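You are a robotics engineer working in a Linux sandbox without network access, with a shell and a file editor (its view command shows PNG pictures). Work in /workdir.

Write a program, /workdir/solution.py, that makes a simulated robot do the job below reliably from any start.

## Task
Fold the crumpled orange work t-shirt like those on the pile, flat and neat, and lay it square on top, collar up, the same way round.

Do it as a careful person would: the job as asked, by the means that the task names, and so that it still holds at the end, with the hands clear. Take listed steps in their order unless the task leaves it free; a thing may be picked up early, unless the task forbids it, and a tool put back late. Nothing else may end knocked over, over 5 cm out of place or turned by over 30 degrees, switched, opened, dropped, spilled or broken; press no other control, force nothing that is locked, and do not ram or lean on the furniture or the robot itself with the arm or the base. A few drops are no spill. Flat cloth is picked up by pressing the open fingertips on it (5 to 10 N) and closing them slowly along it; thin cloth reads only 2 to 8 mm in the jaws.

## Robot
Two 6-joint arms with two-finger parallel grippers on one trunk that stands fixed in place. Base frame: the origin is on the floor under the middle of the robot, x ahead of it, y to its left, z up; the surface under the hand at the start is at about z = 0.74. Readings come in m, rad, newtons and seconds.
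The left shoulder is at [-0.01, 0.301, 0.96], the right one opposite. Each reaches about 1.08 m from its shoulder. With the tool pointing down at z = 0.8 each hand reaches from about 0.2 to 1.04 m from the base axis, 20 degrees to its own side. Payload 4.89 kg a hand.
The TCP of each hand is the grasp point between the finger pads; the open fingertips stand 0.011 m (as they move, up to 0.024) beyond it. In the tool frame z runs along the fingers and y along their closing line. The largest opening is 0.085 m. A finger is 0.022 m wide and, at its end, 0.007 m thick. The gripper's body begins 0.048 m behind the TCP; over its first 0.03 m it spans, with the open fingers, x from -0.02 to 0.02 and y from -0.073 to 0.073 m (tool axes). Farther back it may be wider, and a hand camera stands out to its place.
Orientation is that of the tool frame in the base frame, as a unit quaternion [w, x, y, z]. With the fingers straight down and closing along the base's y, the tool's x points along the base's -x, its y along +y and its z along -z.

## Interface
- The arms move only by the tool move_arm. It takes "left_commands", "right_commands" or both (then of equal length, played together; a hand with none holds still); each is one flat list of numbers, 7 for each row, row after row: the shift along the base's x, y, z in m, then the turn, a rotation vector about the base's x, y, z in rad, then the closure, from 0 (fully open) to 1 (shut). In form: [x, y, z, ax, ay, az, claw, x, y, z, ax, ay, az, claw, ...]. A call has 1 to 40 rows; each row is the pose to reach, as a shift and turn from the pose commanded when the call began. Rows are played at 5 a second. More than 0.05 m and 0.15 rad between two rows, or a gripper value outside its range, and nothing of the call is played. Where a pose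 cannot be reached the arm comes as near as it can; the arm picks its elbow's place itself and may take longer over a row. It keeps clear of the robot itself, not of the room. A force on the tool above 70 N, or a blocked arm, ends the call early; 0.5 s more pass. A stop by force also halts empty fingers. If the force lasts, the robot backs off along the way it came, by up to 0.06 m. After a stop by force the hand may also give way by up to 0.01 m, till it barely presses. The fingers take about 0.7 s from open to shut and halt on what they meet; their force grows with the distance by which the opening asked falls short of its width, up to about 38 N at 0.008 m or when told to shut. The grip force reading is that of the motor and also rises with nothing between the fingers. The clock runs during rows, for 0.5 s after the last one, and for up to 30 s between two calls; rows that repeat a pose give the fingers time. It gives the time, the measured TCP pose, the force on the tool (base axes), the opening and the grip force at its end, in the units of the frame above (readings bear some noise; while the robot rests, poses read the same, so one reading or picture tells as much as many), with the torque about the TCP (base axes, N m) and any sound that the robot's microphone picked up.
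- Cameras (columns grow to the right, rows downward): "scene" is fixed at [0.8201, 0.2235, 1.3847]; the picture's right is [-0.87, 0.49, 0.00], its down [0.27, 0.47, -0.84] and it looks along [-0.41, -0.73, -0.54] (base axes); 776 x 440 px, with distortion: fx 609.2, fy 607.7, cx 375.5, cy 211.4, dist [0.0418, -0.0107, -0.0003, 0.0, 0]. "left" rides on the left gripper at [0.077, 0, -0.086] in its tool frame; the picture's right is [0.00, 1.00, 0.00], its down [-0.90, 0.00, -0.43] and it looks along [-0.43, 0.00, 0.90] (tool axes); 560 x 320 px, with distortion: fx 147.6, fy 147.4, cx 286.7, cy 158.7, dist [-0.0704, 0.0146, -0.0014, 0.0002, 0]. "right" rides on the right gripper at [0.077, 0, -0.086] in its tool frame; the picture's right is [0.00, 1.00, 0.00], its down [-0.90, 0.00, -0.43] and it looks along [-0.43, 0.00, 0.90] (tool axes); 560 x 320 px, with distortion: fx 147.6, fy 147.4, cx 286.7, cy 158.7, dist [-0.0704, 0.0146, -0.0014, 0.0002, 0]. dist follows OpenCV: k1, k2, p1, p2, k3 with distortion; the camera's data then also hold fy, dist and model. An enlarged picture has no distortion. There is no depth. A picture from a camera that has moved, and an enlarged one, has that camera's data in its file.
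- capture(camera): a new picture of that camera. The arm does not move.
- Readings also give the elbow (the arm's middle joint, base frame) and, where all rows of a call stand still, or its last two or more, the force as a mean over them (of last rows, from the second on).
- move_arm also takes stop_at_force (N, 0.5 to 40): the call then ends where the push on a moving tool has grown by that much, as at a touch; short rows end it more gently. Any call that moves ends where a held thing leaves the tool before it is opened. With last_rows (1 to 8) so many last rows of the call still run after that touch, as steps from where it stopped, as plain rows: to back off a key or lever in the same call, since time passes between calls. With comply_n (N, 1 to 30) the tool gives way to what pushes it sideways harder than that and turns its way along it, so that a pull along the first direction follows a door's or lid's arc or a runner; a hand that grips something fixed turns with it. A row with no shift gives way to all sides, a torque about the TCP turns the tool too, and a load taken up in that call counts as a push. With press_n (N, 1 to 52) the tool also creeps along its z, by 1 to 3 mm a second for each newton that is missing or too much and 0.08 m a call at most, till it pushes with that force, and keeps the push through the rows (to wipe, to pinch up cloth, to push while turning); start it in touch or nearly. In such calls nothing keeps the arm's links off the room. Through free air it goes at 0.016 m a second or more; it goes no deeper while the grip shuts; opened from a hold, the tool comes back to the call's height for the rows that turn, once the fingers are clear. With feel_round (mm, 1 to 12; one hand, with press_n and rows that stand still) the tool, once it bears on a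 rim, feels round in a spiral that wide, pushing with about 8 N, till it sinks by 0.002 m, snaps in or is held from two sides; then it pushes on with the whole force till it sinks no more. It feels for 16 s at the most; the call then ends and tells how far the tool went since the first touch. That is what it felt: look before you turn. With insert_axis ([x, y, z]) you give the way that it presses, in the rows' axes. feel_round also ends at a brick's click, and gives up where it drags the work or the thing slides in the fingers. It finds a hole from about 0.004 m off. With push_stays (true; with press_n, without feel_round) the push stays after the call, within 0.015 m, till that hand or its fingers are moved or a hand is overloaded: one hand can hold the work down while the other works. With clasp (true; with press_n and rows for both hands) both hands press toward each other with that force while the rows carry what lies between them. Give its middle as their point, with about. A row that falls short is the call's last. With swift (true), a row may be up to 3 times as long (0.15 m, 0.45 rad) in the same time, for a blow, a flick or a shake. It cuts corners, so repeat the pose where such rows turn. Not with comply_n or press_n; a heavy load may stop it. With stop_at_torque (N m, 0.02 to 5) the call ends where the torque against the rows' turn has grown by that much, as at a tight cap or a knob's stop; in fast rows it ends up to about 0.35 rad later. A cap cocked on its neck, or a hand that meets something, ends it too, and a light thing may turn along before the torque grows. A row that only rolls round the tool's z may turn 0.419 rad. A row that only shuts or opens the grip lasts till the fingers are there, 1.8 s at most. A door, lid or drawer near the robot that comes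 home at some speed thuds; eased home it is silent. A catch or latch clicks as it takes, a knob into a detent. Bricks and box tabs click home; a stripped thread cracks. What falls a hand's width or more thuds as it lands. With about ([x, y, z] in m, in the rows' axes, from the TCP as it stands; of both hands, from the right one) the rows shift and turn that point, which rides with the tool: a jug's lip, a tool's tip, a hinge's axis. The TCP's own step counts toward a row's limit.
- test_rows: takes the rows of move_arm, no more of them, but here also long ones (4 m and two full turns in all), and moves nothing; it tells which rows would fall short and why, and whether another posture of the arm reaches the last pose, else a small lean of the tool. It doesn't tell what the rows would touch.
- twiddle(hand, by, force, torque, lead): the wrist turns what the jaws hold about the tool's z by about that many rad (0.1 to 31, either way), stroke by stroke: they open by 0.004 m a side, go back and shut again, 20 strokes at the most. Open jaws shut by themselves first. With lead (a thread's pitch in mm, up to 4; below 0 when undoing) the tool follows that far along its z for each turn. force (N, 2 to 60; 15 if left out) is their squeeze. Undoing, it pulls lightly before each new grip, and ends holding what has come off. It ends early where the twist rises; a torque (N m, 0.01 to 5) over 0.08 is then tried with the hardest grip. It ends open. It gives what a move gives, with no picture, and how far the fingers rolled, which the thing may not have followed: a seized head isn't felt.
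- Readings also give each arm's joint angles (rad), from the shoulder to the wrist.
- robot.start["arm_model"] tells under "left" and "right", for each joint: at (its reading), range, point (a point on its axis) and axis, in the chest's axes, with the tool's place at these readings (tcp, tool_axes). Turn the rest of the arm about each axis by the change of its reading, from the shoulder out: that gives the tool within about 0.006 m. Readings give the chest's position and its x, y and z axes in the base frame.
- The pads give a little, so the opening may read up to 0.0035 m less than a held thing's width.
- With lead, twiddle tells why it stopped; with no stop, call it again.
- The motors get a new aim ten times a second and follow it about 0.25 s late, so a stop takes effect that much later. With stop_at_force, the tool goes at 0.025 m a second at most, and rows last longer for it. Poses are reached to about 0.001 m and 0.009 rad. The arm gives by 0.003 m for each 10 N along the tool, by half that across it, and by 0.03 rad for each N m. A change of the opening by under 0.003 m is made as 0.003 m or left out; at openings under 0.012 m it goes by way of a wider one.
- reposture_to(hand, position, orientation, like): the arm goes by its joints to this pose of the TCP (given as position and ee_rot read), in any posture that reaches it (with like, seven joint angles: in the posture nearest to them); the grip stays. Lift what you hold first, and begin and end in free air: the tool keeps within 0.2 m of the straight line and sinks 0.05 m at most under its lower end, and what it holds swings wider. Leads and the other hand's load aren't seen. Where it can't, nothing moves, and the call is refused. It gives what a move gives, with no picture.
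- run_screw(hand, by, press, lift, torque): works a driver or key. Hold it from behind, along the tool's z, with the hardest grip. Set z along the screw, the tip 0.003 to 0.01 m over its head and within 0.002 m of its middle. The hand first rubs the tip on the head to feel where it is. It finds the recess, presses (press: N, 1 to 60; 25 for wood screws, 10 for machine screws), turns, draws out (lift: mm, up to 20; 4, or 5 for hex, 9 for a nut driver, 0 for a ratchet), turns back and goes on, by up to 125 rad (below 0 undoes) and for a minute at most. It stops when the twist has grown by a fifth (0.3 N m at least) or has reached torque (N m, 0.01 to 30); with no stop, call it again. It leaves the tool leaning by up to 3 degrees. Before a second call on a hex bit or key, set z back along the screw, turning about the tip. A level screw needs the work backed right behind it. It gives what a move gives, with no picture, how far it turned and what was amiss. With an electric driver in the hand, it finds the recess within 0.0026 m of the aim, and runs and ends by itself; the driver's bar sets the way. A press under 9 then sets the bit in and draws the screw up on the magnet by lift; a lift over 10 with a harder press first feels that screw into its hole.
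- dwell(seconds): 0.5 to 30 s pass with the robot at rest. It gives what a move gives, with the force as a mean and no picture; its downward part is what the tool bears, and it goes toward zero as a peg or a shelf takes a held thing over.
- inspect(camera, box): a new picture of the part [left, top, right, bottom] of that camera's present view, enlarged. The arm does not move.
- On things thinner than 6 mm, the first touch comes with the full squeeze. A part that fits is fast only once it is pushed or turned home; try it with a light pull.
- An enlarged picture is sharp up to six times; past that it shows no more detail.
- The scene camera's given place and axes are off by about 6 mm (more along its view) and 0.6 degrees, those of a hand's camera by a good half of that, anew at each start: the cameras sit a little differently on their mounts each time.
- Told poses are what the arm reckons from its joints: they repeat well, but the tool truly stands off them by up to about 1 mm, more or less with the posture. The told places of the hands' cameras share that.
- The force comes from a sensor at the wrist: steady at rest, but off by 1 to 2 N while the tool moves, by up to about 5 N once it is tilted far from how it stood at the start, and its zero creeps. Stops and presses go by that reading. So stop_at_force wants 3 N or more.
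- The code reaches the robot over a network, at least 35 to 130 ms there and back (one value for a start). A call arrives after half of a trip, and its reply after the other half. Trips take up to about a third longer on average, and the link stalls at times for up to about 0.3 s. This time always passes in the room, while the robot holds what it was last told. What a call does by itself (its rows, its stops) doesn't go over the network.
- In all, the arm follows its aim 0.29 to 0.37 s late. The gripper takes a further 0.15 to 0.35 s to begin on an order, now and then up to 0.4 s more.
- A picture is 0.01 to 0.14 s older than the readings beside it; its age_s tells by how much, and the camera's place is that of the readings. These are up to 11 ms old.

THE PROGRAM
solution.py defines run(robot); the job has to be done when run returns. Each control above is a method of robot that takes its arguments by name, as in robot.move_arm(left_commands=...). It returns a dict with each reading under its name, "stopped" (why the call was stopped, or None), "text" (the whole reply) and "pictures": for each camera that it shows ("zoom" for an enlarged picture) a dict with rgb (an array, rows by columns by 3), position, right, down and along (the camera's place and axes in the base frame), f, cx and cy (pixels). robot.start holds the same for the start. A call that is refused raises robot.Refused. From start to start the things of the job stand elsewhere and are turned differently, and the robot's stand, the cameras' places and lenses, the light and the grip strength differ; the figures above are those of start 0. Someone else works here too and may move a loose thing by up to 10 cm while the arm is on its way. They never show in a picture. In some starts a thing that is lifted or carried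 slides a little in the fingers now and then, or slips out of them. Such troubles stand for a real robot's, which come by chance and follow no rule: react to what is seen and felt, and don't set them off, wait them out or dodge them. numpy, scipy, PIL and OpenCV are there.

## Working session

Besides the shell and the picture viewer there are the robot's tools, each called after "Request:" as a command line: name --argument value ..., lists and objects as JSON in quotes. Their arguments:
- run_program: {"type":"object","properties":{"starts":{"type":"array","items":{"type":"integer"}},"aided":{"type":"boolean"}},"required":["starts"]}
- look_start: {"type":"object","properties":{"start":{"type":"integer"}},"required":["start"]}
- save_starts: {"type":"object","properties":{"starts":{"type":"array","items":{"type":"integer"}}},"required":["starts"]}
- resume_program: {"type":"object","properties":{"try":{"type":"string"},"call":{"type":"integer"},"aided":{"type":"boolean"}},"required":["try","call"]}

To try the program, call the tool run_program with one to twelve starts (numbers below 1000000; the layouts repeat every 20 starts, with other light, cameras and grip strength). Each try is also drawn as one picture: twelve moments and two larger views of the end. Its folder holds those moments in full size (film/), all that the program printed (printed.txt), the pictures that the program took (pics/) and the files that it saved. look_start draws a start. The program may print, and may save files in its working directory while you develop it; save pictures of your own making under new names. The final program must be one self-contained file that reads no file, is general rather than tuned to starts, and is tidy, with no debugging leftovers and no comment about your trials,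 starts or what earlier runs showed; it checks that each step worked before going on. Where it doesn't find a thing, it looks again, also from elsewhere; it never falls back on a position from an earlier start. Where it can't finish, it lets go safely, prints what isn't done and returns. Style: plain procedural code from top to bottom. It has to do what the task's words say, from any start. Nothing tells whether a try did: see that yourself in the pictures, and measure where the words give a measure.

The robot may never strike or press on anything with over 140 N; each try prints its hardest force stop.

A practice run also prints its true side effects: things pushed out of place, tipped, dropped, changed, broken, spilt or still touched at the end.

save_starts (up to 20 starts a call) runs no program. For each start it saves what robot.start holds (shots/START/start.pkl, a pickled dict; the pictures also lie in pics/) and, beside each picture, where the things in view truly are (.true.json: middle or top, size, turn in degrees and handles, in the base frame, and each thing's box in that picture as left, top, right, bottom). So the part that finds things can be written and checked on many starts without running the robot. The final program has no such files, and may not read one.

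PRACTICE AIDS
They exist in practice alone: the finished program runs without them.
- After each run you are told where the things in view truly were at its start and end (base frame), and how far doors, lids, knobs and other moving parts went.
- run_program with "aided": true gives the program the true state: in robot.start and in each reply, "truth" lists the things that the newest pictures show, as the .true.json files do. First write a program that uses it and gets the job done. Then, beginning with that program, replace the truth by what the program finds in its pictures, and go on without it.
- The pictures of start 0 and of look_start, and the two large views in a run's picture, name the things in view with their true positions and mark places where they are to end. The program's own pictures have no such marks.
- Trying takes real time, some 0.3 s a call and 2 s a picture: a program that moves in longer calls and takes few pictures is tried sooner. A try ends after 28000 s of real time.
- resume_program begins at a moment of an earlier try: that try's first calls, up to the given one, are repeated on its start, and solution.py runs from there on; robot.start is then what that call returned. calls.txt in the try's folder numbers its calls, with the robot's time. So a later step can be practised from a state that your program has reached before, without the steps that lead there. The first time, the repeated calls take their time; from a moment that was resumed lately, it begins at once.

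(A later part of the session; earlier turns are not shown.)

View /workdir/pics/starts0.png

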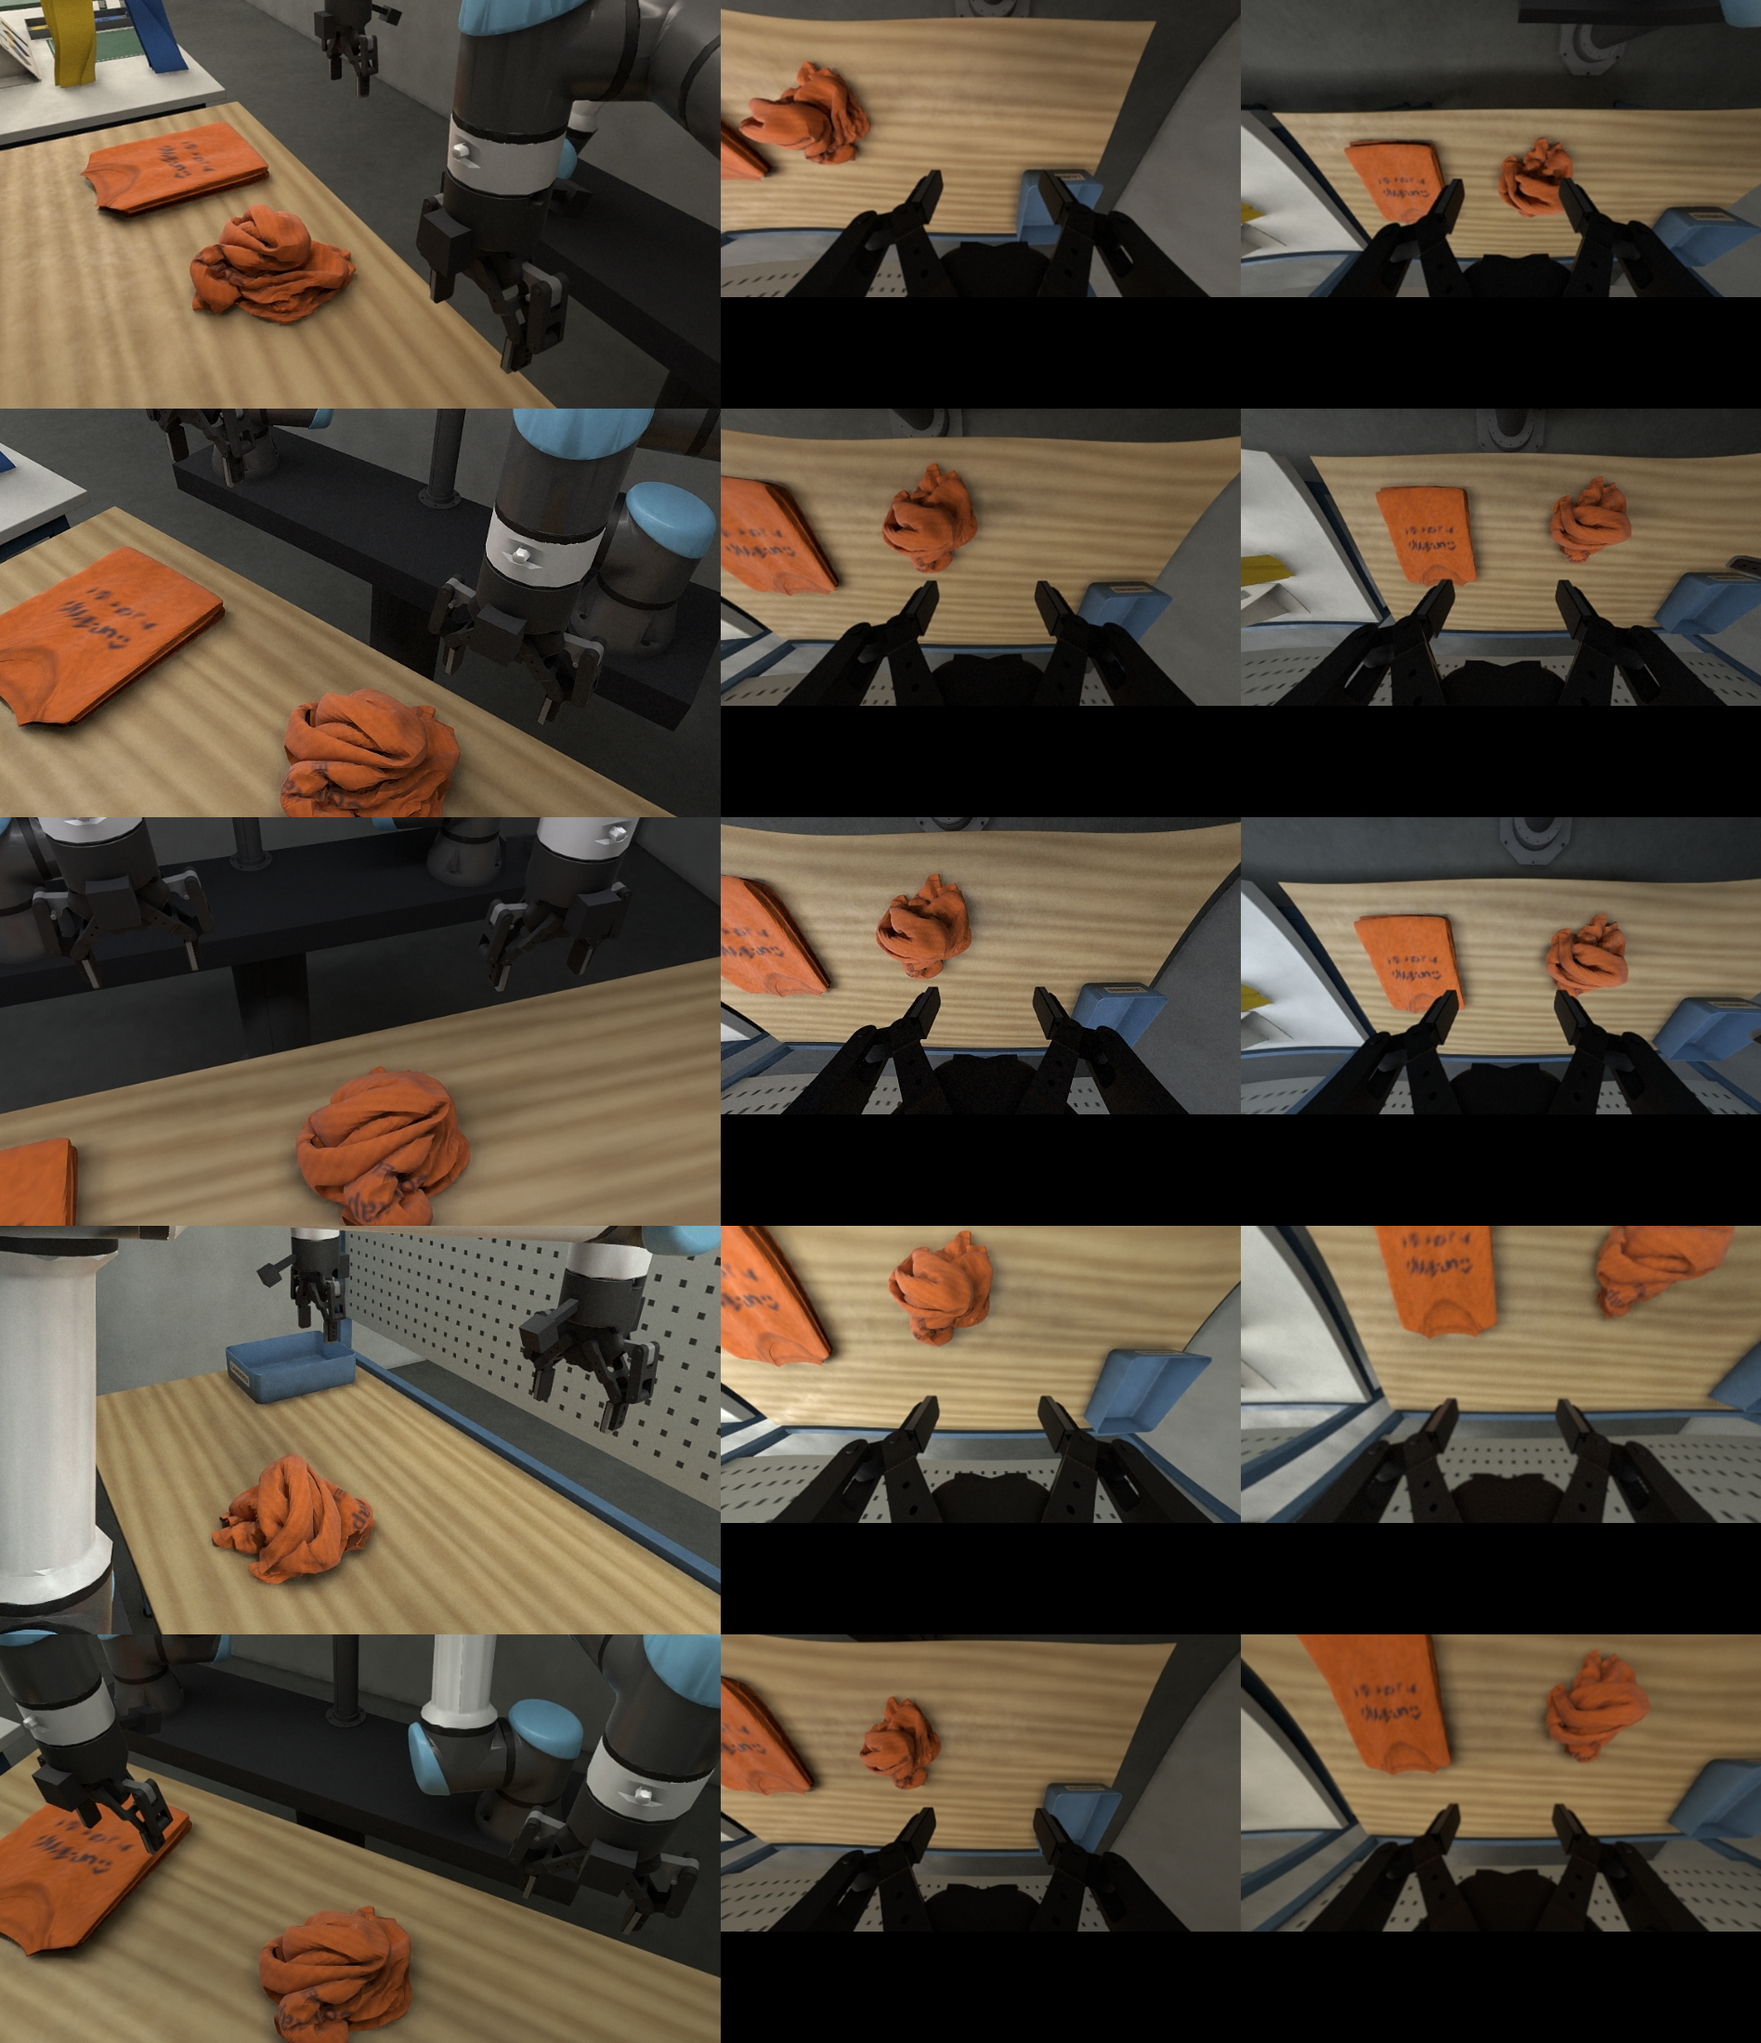

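View /workdir/pics/starts1.png

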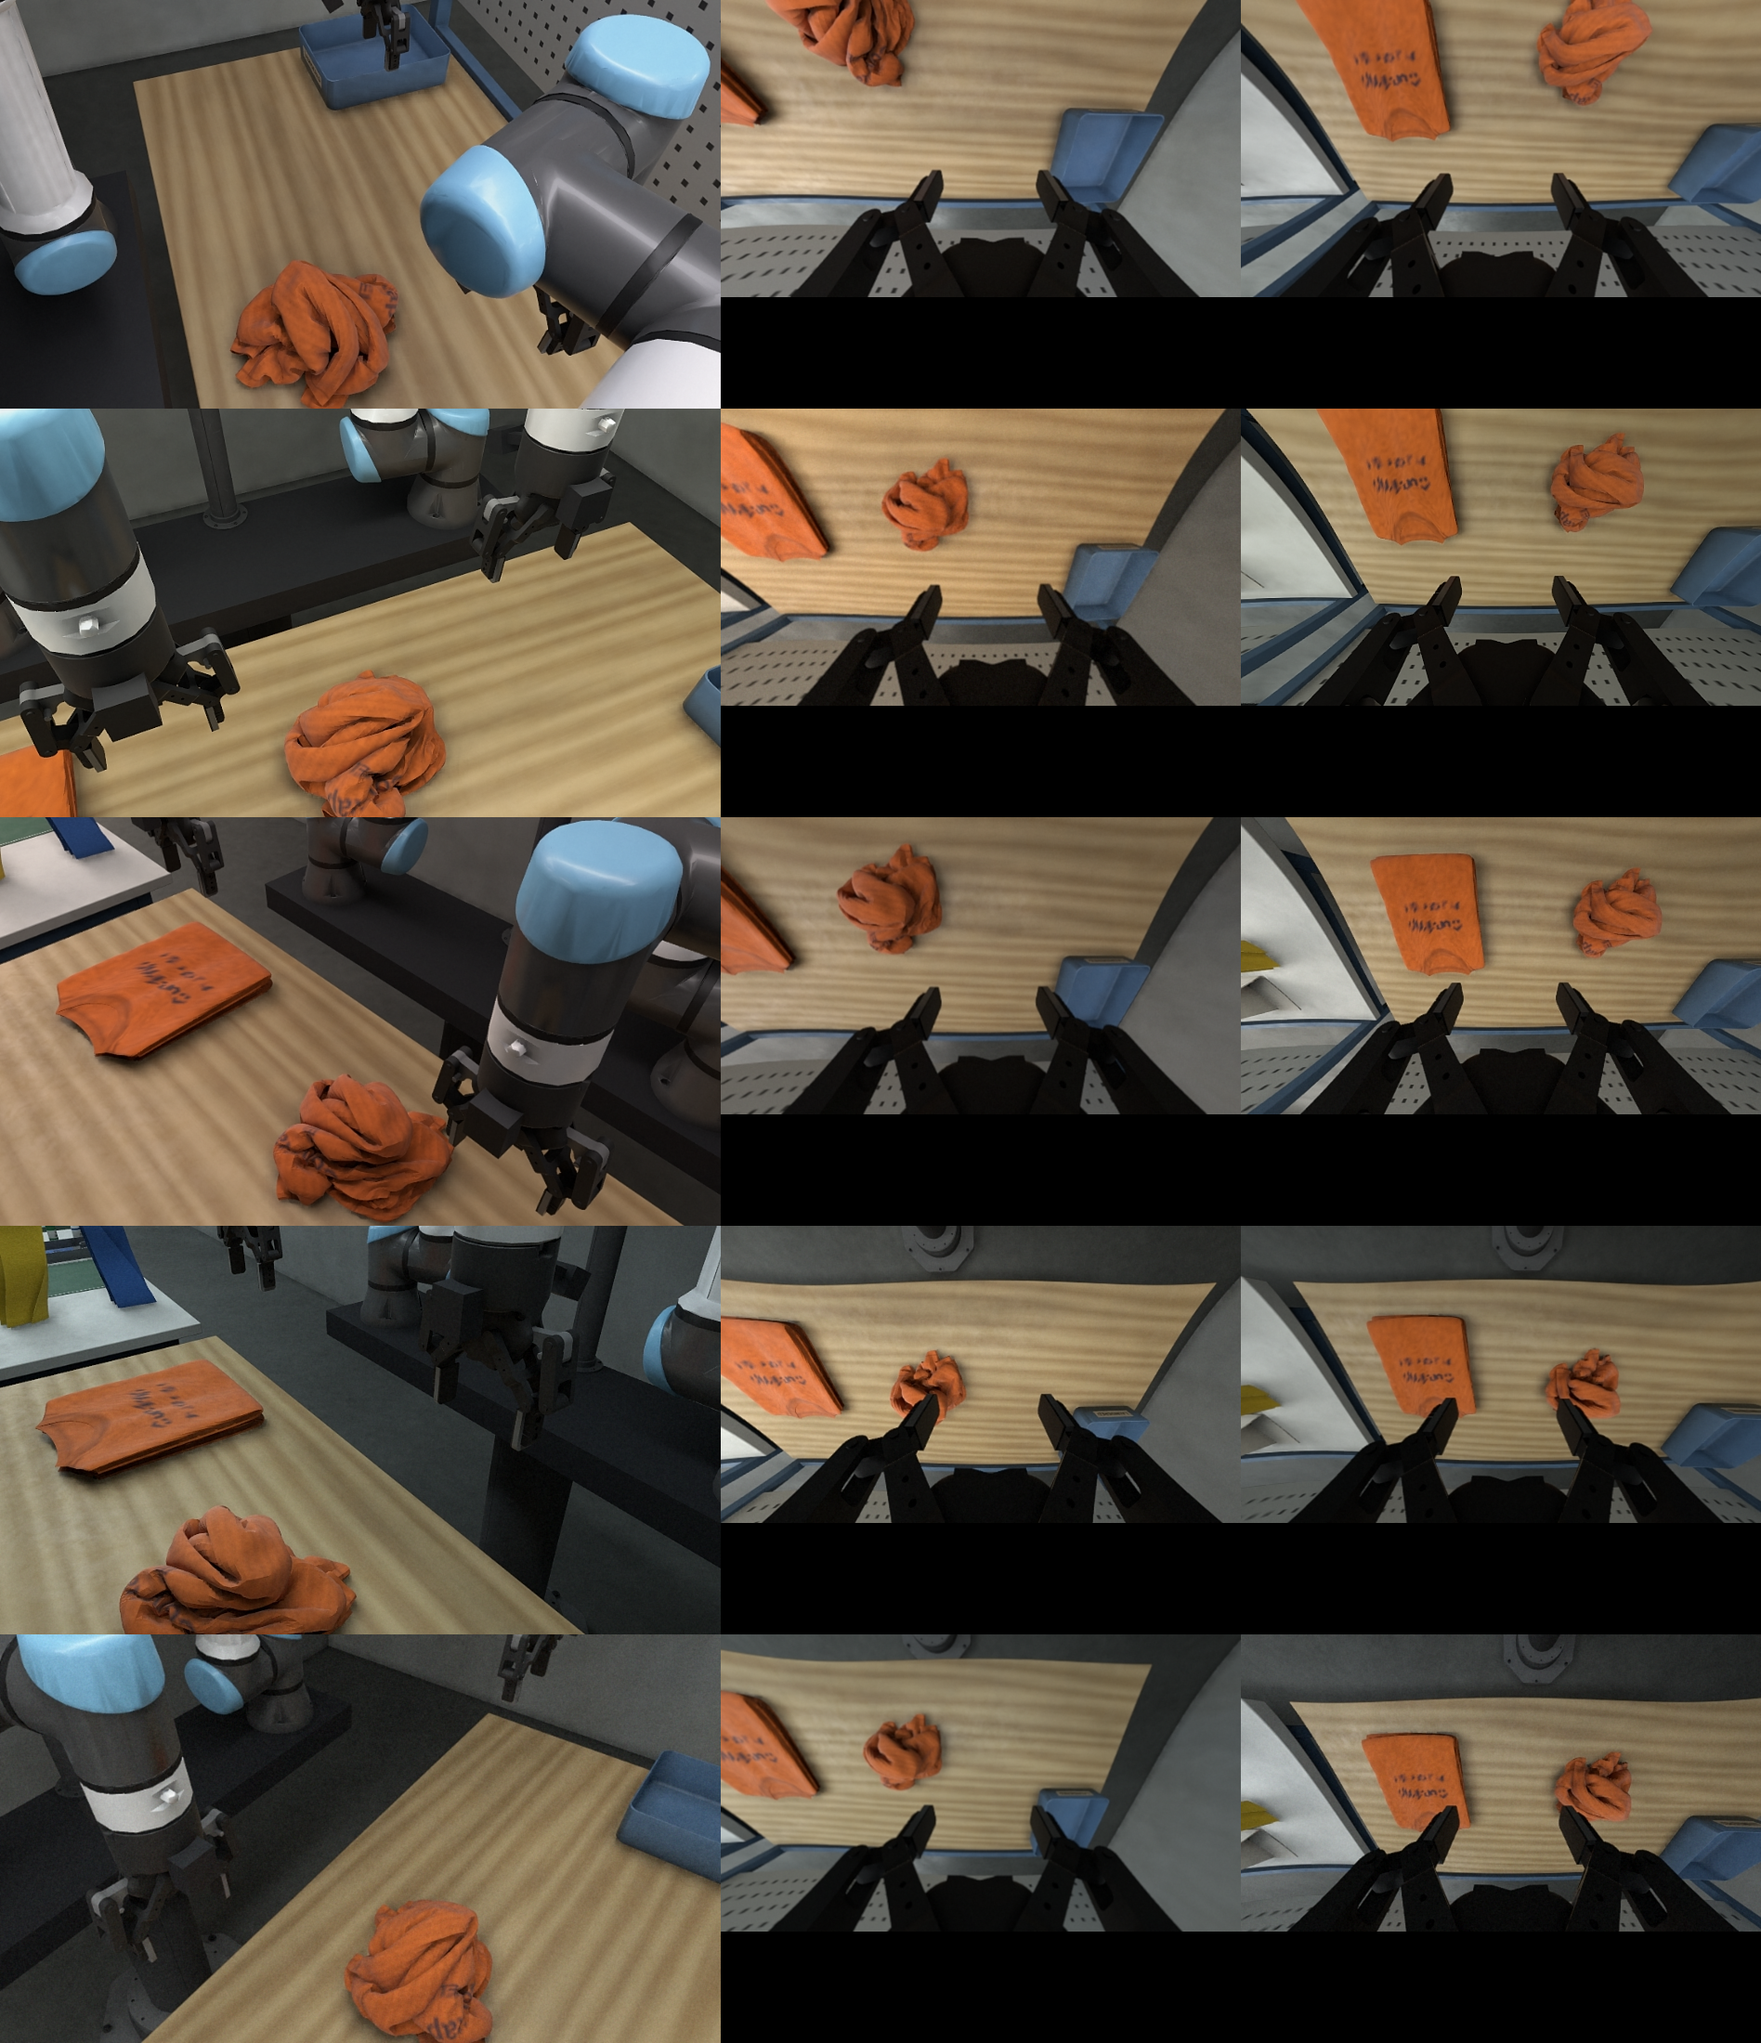

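View /workdir/pics/starts3.png

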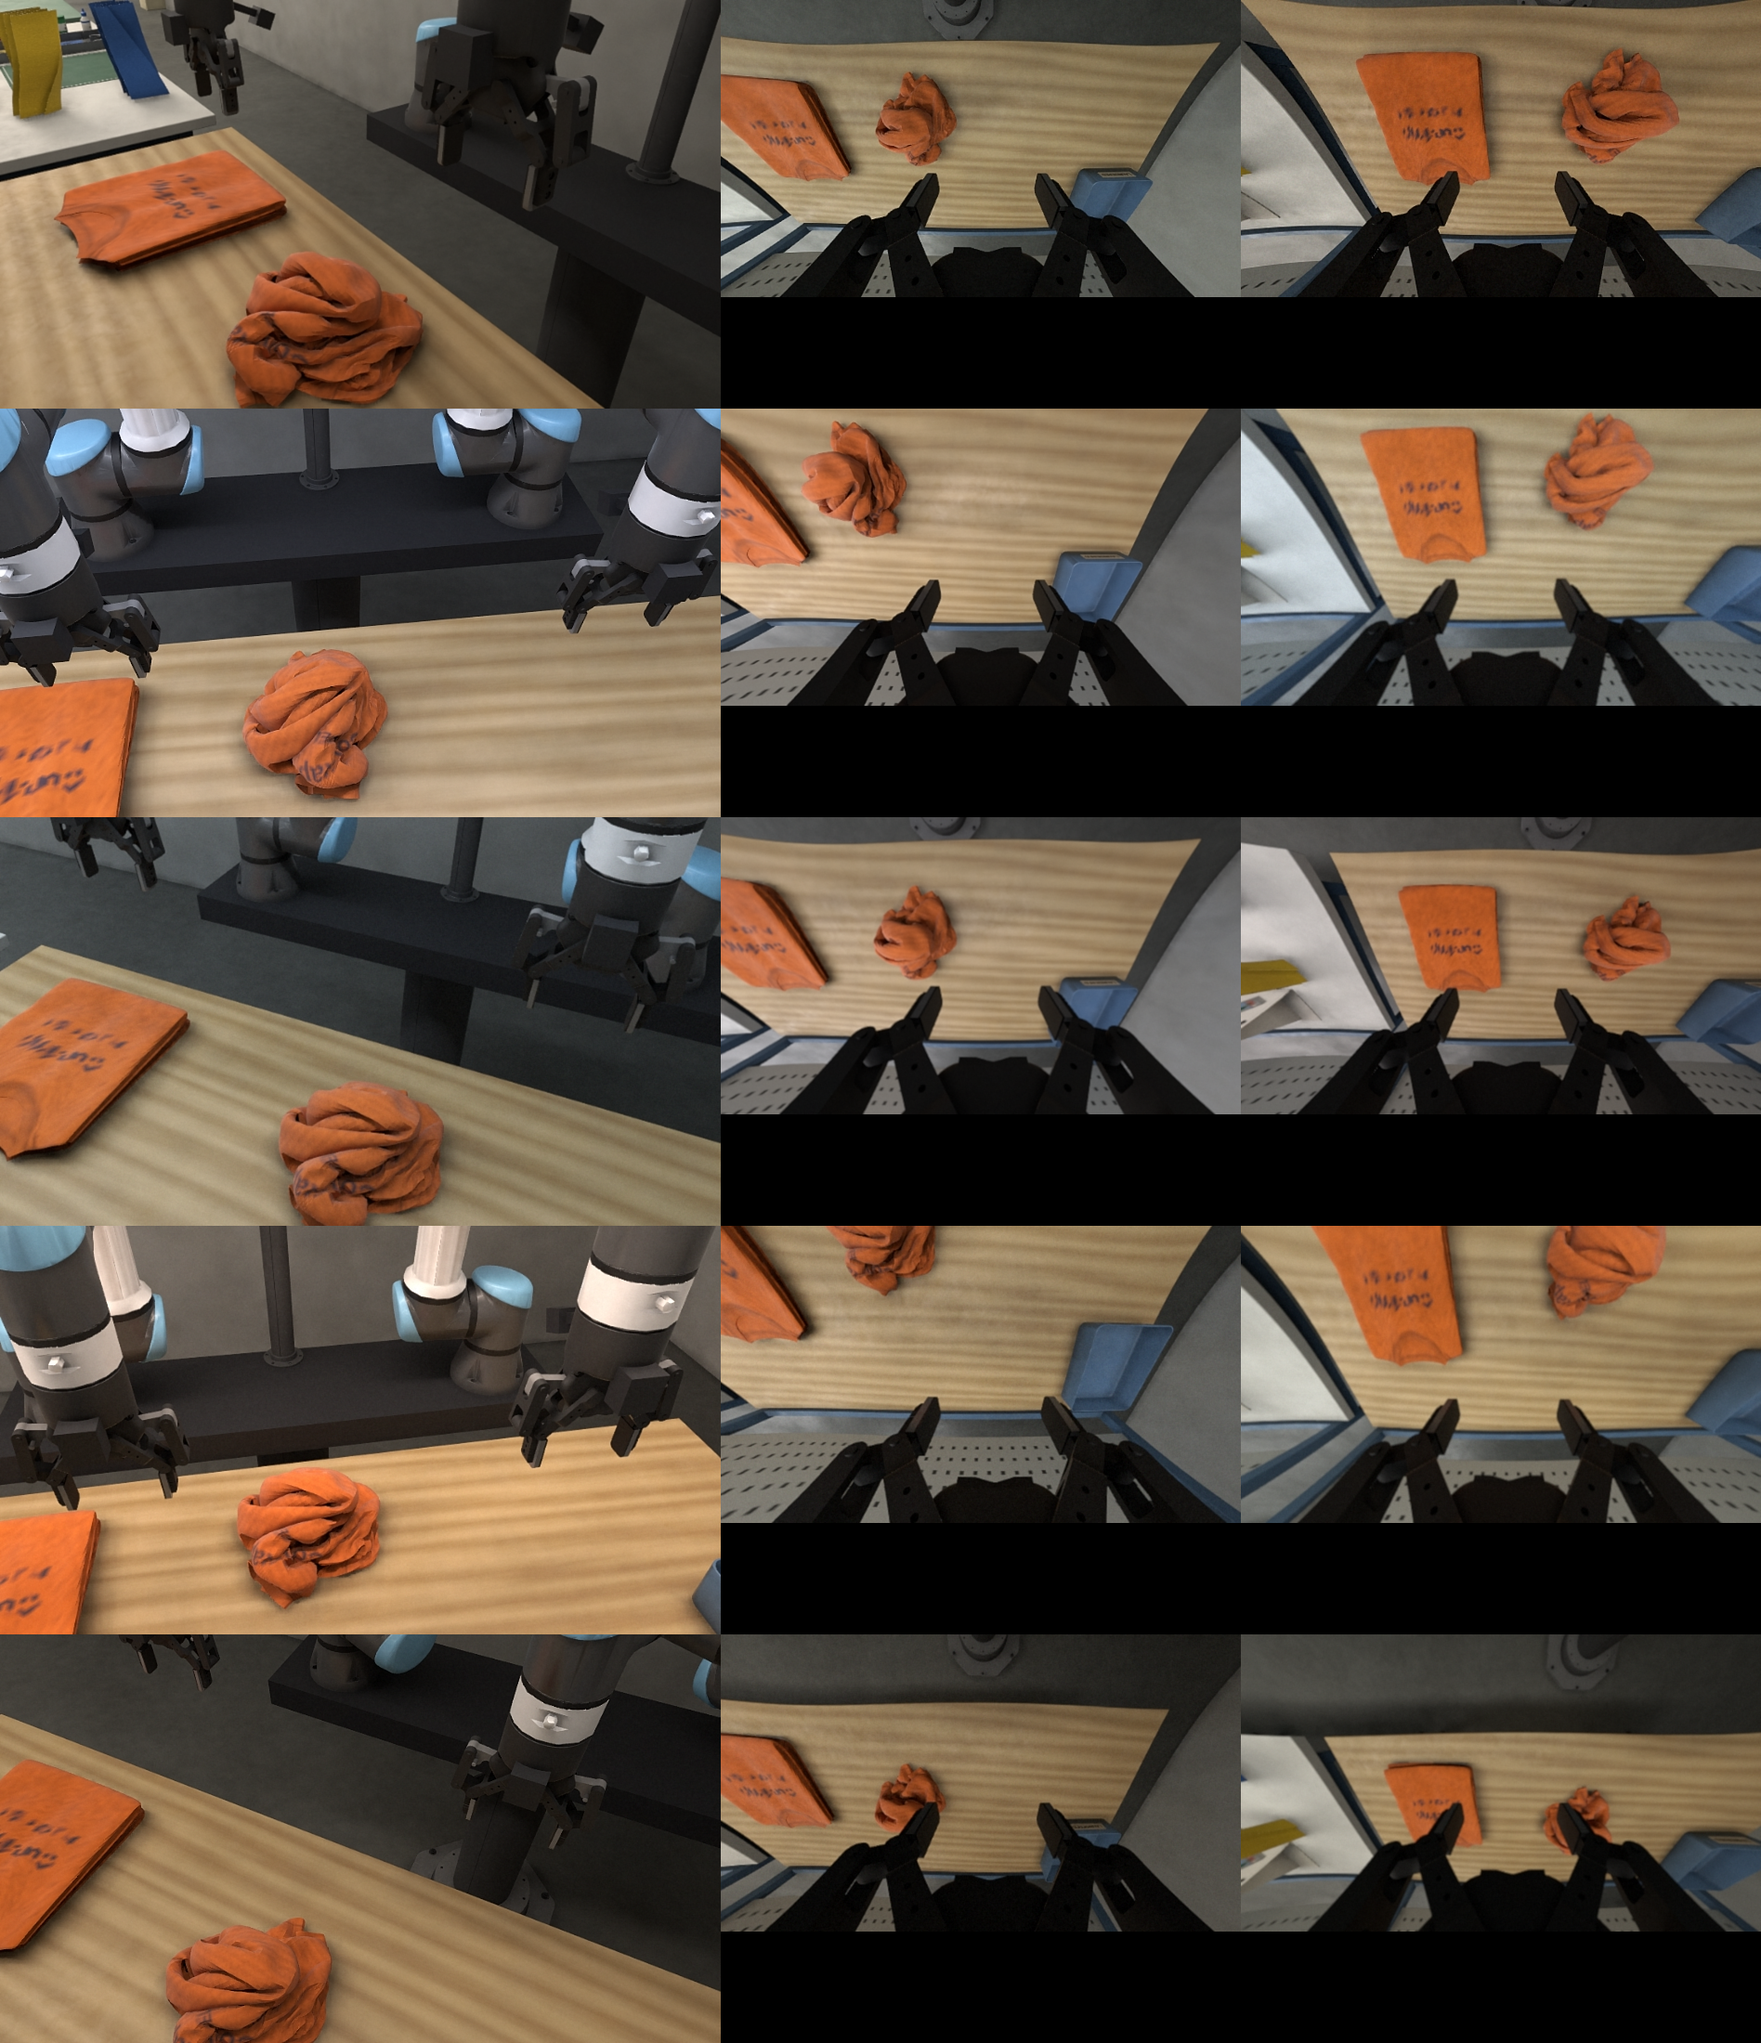

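```bash
mkdir -p /workdir/dev && cd /workdir && cat > dev/lib0.py <<'EOF'
import time, pickle
import numpy as np
import cv2
from scipy.spatial.transform import Rotation as Rot

HANDS = ("left", "right")
DOWN = Rot.from_quat([0, 1, 0, 0])
S = {}

def quat_rot(q):
    return Rot.from_quat([q[1], q[2], q[3], q[0]])

def note(r):
    S["last"] = r
    return r

def init(robot):
    S["robot"] = robot
    r = robot.start
    S["last"] = r
    S["pos"] = {h: np.array(r[h + "_position"], float) for h in HANDS}
    S["rot"] = {h: quat_rot(r[h + "_ee_rot"]) for h in HANDS}
    S["claw"] = {h: 0.0 if r[h + "_gripper_width"] > 0.05 else 1.0 for h in HANDS}
    S["t0"] = time.time()
    S["n"] = 0

def sync(h):
    r = S["last"]
    S["pos"][h] = np.array(r[h + "_position"], float)
    S["rot"][h] = quat_rot(r[h + "_ee_rot"])

def tool(yaw=0.0, tilt=0.0, toward=0.0):
    """fingers down, turned by yaw, then leaned by tilt so that they point toward the azimuth (degrees)"""
    a = np.radians(toward)
    lean = Rot.from_rotvec(np.radians(tilt) * np.array([np.sin(a), -np.cos(a), 0]))
    return lean * Rot.from_euler("z", yaw, degrees=True) * DOWN

def status(tag):
    r = S["last"]
    print(f"[{tag}] real {time.time()-S['t0']:.0f} clock {r['clock']} stopped {r['stopped']}")
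    for h in HANDS:
        print("   ", h, r[h+"_position"], "F", r[h+"_ft_force"], "w", r[h+"_gripper_width"], "gf", r[h+"_finger_force"], "q", r[h+"_joint angles"])
    if "truth" in r:
        t = r["truth"]
        print("    truth", t if not isinstance(t, list) else [{k: v for k, v in x.items() if k in ("own_corners", "neck", "lies_open", "top_z", "centre")} for x in t if "work" in x["name"]])

def play(paths, **opt):
    """paths: hand -> list of (pos, rot, claw)"""
    n = max(len(p) for p in paths.values())
    for h in paths:
        paths[h] = list(paths[h]) + [paths[h][-1]] * (n - len(paths[h]))
    for i in range(0, n, 40):
        args = {}
        for h, p in paths.items():
            rows = []
            for pos, rot, claw in p[i:i + 40]:
                rows += list(pos - S["pos"][h]) + list((rot * S["rot"][h].inv()).as_rotvec()) + [claw]
            args[h + "_commands"] = [float(v) for v in rows]
        r = note(S["robot"].move_arm(**args, **opt))
        for h, p in paths.items():
            pos, rot, claw = p[min(i + 39, n - 1)]
            S["pos"][h], S["rot"][h], S["claw"][h] = np.array(pos), rot, claw
            if r["stopped"] or opt.get("press_n") or np.linalg.norm(np.array(r[h + "_position"]) - pos) > 0.008:
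                sync(h)
        if r["stopped"]:
            break
    return r

def route(goals, step=0.048, turn=0.14):
    """goals: hand -> list of waypoints (pos|None, rot|None, claw|None), equally many for each hand"""
    cur = {h: (S["pos"][h], S["rot"][h], S["claw"][h]) for h in goals}
    paths = {h: [] for h in goals}
    for k in range(len(next(iter(goals.values())))):
        nxt, n = {}, 1
        for h in goals:
            w = list(goals[h][k]) + [None] * (3 - len(goals[h][k]))
            nxt[h] = (cur[h][0] if w[0] is None else np.array(w[0], float), cur[h][1] if w[1] is None else w[1], cur[h][2] if w[2] is None else w[2])
            n = max(n, int(np.ceil(np.linalg.norm(nxt[h][0] - cur[h][0]) / step)), int(np.ceil((nxt[h][1] * cur[h][1].inv()).magnitude() / turn)))
        for h in goals:
            rv = (nxt[h][1] * cur[h][1].inv()).as_rotvec()
            for i in range(1, n + 1):
                paths[h].append((cur[h][0] + (nxt[h][0] - cur[h][0]) * i / n, Rot.from_rotvec(rv * i / n) * cur[h][1], cur[h][2] + (nxt[h][2] - cur[h][2]) * i / n))
        cur = nxt
    return paths

def go(step=0.048, turn=0.14, opt={}, **goals):
    return play(route(goals, step, turn), **opt)

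def keep(name, p):
    pickle.dump(p, open(name + ".pkl", "wb"))
    return p

def shot(cam, name):
    r = S["robot"].capture(camera=cam)
    if "truth" in r:
        print("   truth", name, [{k: v for k, v in x.items() if k in ("own_corners", "neck", "lies_open", "top_z", "centre")} for x in r["truth"] if "work" in x["name"]])
    return keep(name, r["pictures"][cam])

def zoom(cam, box, name):
    r = S["robot"].inspect(camera=cam, box=box)
    return keep(name, r["pictures"]["zoom"])
EOF
cat > dev/e1.py <<'EOF'

def run(robot):
    init(robot)
    print(robot.start.get("truth"))
    r = go(left=[([0.5, 0.35, 1.4], tool(0, 25, 180))], right=[([0.5, -0.35, 1.4], tool(0, 25, 180))])
    print(r["text"]); print(r.keys(), list(r.get("pictures", {}).keys()))
    status("up")
    shot("left", "upL"); status("pic")
    shot("right", "upR")
    z = zoom("right", [140, 20, 420, 180], "zR"); print({k: (v if k != "rgb" else v.shape) for k, v in z.items()}); status("zoom")
    z = zoom("right", [200, 40, 360, 200], "zR2"); print({k: (v if k != "rgb" else v.shape) for k, v in z.items()}); status("zoom")
    go(left=[([0.62, 0.05, 0.92], tool())])
    status("over")
    r = go(left=[([0.62, 0.05, 0.82],)])
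    status("in")
    r = go(left=[(None, None, 1.0)]); print(r["text"])
    status("shut")
    go(left=[([0.55, 0.1, 1.6],)], right=[([0.45, -0.45, 1.1], tool(90, 65, 90))])
    status("lifted")
    shot("right", "hang"); shot("scene", "hangS")
    r = note(robot.dwell(seconds=2)); status("dwell")
    shot("right", "hang2")
EOF
cat dev/lib0.py dev/e1.py > solution.py
```

```text
(no output)
```

Request:
run_program --starts '[2]' --aided true

```text
start 2: the program ran to its end; ended at 20 s after 13 calls; force stops 0; side effects: work tee is still touched; picture: runs/003_start2/film.png
truly, at the start (base frame, m): orange work t-shirt middle [0.621, 0.05, 0.781], its own corners (two of the hem, then the upper outer ends) [[0.488, 0.1, 0.742], [0.622, 0.069, 0.741], [0.532, -0.023, 0.743], [0.556, 0.132, 0.741]], the middle of its top edge [0.761, 0.035, 0.749], 13% lying open; folded orange t-shirt middle [0.67, -0.474, 0.769], turned -89.0 degrees
truly, at the end (base frame, m): orange work t-shirt middle [0.577, 0.086, 1.14], its own corners (two of the hem, then the upper outer ends) [[0.468, 0.015, 1.046], [0.585, 0.081, 1.181], [0.594, 0.023, 1.058], [0.482, 0.11, 0.848]], the middle of its top edge [0.655, 0.022, 0.964], 10% lying open
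2]
right_gripper_width: 0.0851
right_finger_force: 0.0
right_joint angles: [-0.11, 0.541, 0.0, 0.047, 0.168, 1.62, -0.098]
right_elbow: [0.2782, -0.4369, 1.3241]
left joints allow a turn about the tool's z of: [3.316, -2.618]
chest position: [0.0001, -0.0, 0.96]
chest axes: [[1.0, 0.0, 0.0], [0.0, 1.0, 0.0], [0.0, 0.0, 1.0]]
[shut] real 31 clock 13.2 stopped None
    left [0.6209, 0.0497, 0.8198] F [-0.8, -0.5, 1.1] w 0.0099 gf 35.7 q [0.382, 0.63, 0.0, 1.604, 2.232, 1.571, 0.38]
    right [0.4999, -0.346, 1.3888] F [0.1, 0.6, -0.1] w 0.0851 gf 0.0 q [-0.11, 0.541, 0.0, 0.047, 0.168, 1.62, -0.098]
    truth [{'centre': [0.622, 0.052, 0.773], 'top_z': 0.838, 'own_corners': [[0.487, 0.1, 0.742], [0.621, 0.071, 0.741], [0.532, -0.023, 0.745], [0.556, 0.132, 0.741]], 'lies_open': 0.13, 'neck': [0.762, 0.034, 0.75]}]
[lifted] real 52 clock 16.8 stopped None
    left [0.5697, 0.0858, 1.3694] F [0.0, 0.1, -1.2] w 0.0095 gf 34.8 q [0.358, 0.641, 0.0, 0.019, 0.663, 1.571, 0.356]
    right [0.4614, -0.4252, 1.1684] F [0.1, 0.3, -0.4] w 0.0851 gf 0.2 q [-0.771, -0.173, 0.0, 1.723, 0.951, 0.942, -2.117]
    truth [{'centre': [0.575, 0.087, 1.141], 'top_z': 1.387, 'own_corners': [[0.462, 0.02, 1.047], [0.583, 0.081, 1.182], [0.591, 0.024, 1.058], [0.476, 0.117, 0.85]], 'lies_open': 0.1, 'neck': [0.652, 0.02, 0.964]}]
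   truth hang [{'centre': [0.573, 0.087, 1.14], 'top_z': 1.387, 'own_corners': [[0.461, 0.018, 1.047], [0.583, 0.081, 1.181], [0.592, 0.025, 1.057], [0.468, 0.117, 0.851]], 'lies_open': 0.1, 'neck': [0.652, 0.023, 0.963]}]
   truth hangS [{'centre': [0.573, 0.087, 1.14], 'top_z': 1.387, 'own_corners': [[0.463, 0.015, 1.048], [0.583, 0.081, 1.181], [0.593, 0.022, 1.057], [0.468, 0.116, 0.851]], 'lies_open': 0.1, 'neck': [0.652, 0.024, 0.964]}]
[dwell] real 68 clock 19.6 stopped None
    left [0.5702, 0.0857, 1.3691] F [-0.6, 0.2, -1.8] w 0.0095 gf 35.3 q [0.358, 0.641, 0.0, 0.019, 0.665, 1.571, 0.356]
    right [0.4615, -0.4253, 1.1684] F [0.4, 0.6, -0.6] w 0.0851 gf 0.0 q [-0.771, -0.171, 0.0, 1.723, 0.951, 0.944, -2.115]
    truth [{'centre': [0.577, 0.086, 1.14], 'top_z': 1.387, 'own_corners': [[0.468, 0.015, 1.046], [0.585, 0.081, 1.181], [0.595, 0.023, 1.057], [0.481, 0.111, 0.848]], 'lies_open': 0.1, 'neck': [0.655, 0.022, 0.964]}]
   truth hang2 [{'centre': [0.577, 0.086, 1.14], 'top_z': 1.387, 'own_corners': [[0.468, 0.015, 1.046], [0.585, 0.081, 1.181], [0.595, 0.023, 1.057], [0.482, 0.11, 0.848]], 'lies_open': 0.1, 'neck': [0.655, 0.022, 0.964]}]
```

```bash
cd /workdir; ls -R runs/003_start2; cat runs/003_start2/calls.txt; head -c 5000 runs/003_start2/printed.txt
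```

```text
runs/003_start2:
calls.txt
film
film.png
hang.pkl
hang2.pkl
hangS.pkl
pics
printed.txt
solution.py
upL.pkl
upR.pkl
zR.pkl
zR2.pkl

runs/003_start2/film:
00_0s.png
01_0s.png
02_8s.png
03_8s.png
04_8s.png
05_17s.png
06_17s.png
07_17s.png
08_17s.png
09_17s.png
10_20s.png
11_20s.png

runs/003_start2/pics:
000_left.json
000_left.png
000_right.json
000_right.png
000_scene.json
000_scene.png
002_left.json
002_left.png
003_right.json
003_right.png
004_zoom.json
004_zoom.png
005_zoom.json
005_zoom.png
012_right.json
012_right.png
013_scene.json
013_scene.png
015_right.json
015_right.png
1 3.6 s move_arm
2 3.7 s capture
3 3.8 s capture
4 3.9 s inspect
5 4.0 s inspect
6 8.3 s move_arm
7 9.6 s move_arm
8 13.2 s move_arm
9 16.8 s move_arm
10 16.9 s capture
11 17.0 s capture
12 19.6 s dwell
13 19.7 s capture
[{'name': 'orange work t-shirt', 'centre': [0.621, 0.05, 0.781], 'corners': [[0.762, 0.042, 0.742], [0.632, 0.169, 0.748], [0.484, 0.098, 0.752], [0.603, -0.062, 0.769]], 'top_z': 0.881, 'own_corners': [[0.488, 0.1, 0.742], [0.622, 0.069, 0.741], [0.532, -0.023, 0.743], [0.556, 0.132, 0.741]], 'lies_open': 0.13, 'neck': [0.761, 0.035, 0.749]}, {'name': 'folded orange t-shirt', 'centre': [0.67, -0.474, 0.769], 'size': [0.286, 0.372, 0.02], 'yaw': -89.0, 'tilt': 0, 'foot_top_z': [0.76, 0.779]}]
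clock: 3.6
left_position: [0.5009, 0.3465, 1.3883]
left_ee_rot: [-0.208, 0.0, 0.978, -0.001]
left_ft_force: [1.8, 0.0, 0.4]
left_ft_torque: [-0.04, 0.22, -0.01]
left_gripper_width: 0.0851
left_finger_force: 0.1
left_joint angles: [-0.113, 0.522, 0.0, 0.086, 0.192, 1.616, -0.105]
left_elbow: [0.2719, 0.4369, 1.328]
left hand out of reach, approached as far as the arm can: row 9 (row 9: joint 3 at its end (1 is at the shoulder); short by 0.013 m and 0.017 rad)
right_position: [0.5, -0.346, 1.3887]
right_ee_rot: [-0.21, 0.001, 0.978, -0.001]
right_ft_force: [0.2, 0.7, -0.6]
right_ft_torque: [-0.09, 0.11, 0.03]
right_gripper_width: 0.0851
right_finger_force: 0.0
right_joint angles: [-0.11, 0.543, 0.0, 0.045, 0.168, 1.62, -0.098]
right_elbow: [0.2791, -0.437, 1.3241]
right hand out of reach, approached as far as the arm can: row 9 (row 9: joint 3 at its end (1 is at the shoulder); short by 0.012 m and 0.017 rad)
left joints allow a turn about the tool's z of: [2.793, -3.142]
right joints allow a turn about the tool's z of: [3.142, -2.793]
chest position: [0.0002, -0.0, 0.96]
chest axes: [[1.0, 0.0, -0.0001], [0.0, 1.0, 0.0], [0.0001, 0.0, 1.0]]
dict_keys(['stopped', 'text', 'clock', 'left_position', 'left_ee_rot', 'left_ft_force', 'left_ft_torque', 'left_gripper_width', 'left_finger_force', 'left_joint angles', 'left_elbow', 'left hand out of reach, approached as far as the arm can', 'right_position', 'right_ee_rot', 'right_ft_force', 'right_ft_torque', 'right_gripper_width', 'right_finger_force', 'right_joint angles', 'right_elbow', 'right hand out of reach, approached as far as the arm can', "left joints allow a turn about the tool's z of", "right joints allow a turn about the tool's z of", 'chest position', 'chest axes', 'truth', 'pictures']) []
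[up] real 2 clock 3.6 stopped None
    left [0.5009, 0.3465, 1.3883] F [1.8, 0.0, 0.4] w 0.0851 gf 0.1 q [-0.113, 0.522, 0.0, 0.086, 0.192, 1.616, -0.105]
    right [0.5, -0.346, 1.3887] F [0.2, 0.7, -0.6] w 0.0851 gf 0.0 q [-0.11, 0.543, 0.0, 0.045, 0.168, 1.62, -0.098]
    truth [{'centre': [0.621, 0.05, 0.781], 'top_z': 0.881, 'own_corners': [[0.488, 0.1, 0.742], [0.622, 0.069, 0.741], [0.532, -0.023, 0.743], [0.556, 0.132, 0.741]], 'lies_open': 0.13, 'neck': [0.761, 0.035, 0.749]}]
   truth upL [{'centre': [0.621, 0.05, 0.781], 'top_z': 0.881, 'own_corners': [[0.488, 0.1, 0.742], [0.622, 0.069, 0.741], [0.532, -0.023, 0.743], [0.556, 0.132, 0.741]], 'lies_open': 0.13, 'neck': [0.761, 0.035, 0.749]}]
[pic] real 3 clock 3.6 stopped None
    left [0.5009, 0.3465, 1.3883] F [1.8, 0.0, 0.4] w 0.0851 gf 0.1 q [-0.113, 0.522, 0.0, 0.086, 0.192, 1.616, -0.105]
    right [0.5, -0.346, 1.3887] F [0.2, 0.7, -0.6] w 0.0851 gf 0.0 q [-0.11, 0.543, 0.0, 0.045, 0.168, 1.62, -0.098]
    truth [{'centre': [0.621, 0.05, 0.781], 'top_z': 0.881, 'own_corners': [[0.488, 0.1, 0.742], [0.622, 0.069, 0.741], [0.532, -0.023, 0.743], [0.556, 0.132, 0.741]], 'lies_open': 0.13, 'neck': [0.761, 0.035, 0.749]}]
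   truth upR [{'centre': [0.621, 0.05, 0.781], 'top_z': 0.881, 'own_corners': [[0.488, 0.1, 0.742], [0.622, 0.069, 0.741], [0.532, -0.023, 0.743], [0.556, 0.132, 0.741]], 'lies_open': 0.13, 'neck': [0.761, 0.035, 0.749]}]
{'position': array([ 0.4663, -0.3445,  1.499 ]), 'right': array([ 0.0027,  1.    , -0.0034]), 'down': array([ 0.9997, -0.0027,  0.0221]), 'along': array([ 0.0221, -0.0034, -0.9997]), 'f': 270.4, 'cx': 293.8, 'cy': 276.0, 'age_s': 0.115, 'rgb': (318, 560, 3)}
[zoom] real 5 clock 3.6 stopped None
    left [0.5009, 0.3465, 1.3883] F [1.8, 0.0, 0.4] w 0.0851 gf 0.1 q [-0.113, 0.522, 0.0, 0.086, 0.192, 1.616, -0.105]
    right [0.5, -0.346, 1.3887] F [0.2, 0.7, -0.6] w 0.0851 gf 0.0 q [-0.11, 0.543, 0.0, 0.045, 0.168, 1.62, -0.098]
    truth [{'centre': [0.621, 0.05, 0.781], 'top_z': 0.881, 'own_corners': [[0.488, 0.1, 0.742], [0.622, 0.069, 0.741], [0.532, -0.023, 0.743], [0.556, 0.132, 0.741]], 'lies_open': 0.13, 'neck': [0.761, 0.035, 0.749]}]
{'position': array([ 0.4662, -0.3445,  1.499 ]), 'right': array([ 0.0027,  1.    , -0.0034]), 'down': array([ 0.9997, -0.0027,  0.0222]), 'along': array([ 0.0222, -0.0034, -0.9997]), 'f': 278.4, 'cx': 293.8, 'cy': 237.5, 'age_s': 0.115, 'rgb': (318, 560, 3)}
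[zoom] real 6 clock 3.6 stopped None
    left [0.5009, 0.3465, 1.3883] F [1.8, 0.0, 0.4] w 0.0851 gf 0.1 q [-0.113, 0.522, 0.0, 0.086, 0.192, 1.616, -0.105]
    right [0.5, -0.346, 1.3887] F [0.2, 0.7, -0.6] w 0.0851 gf 0.0 q [-0.11, 0.543, 0.0, 0.045, 0.168, 1.62, -0.098]
    truth [{'cen
```

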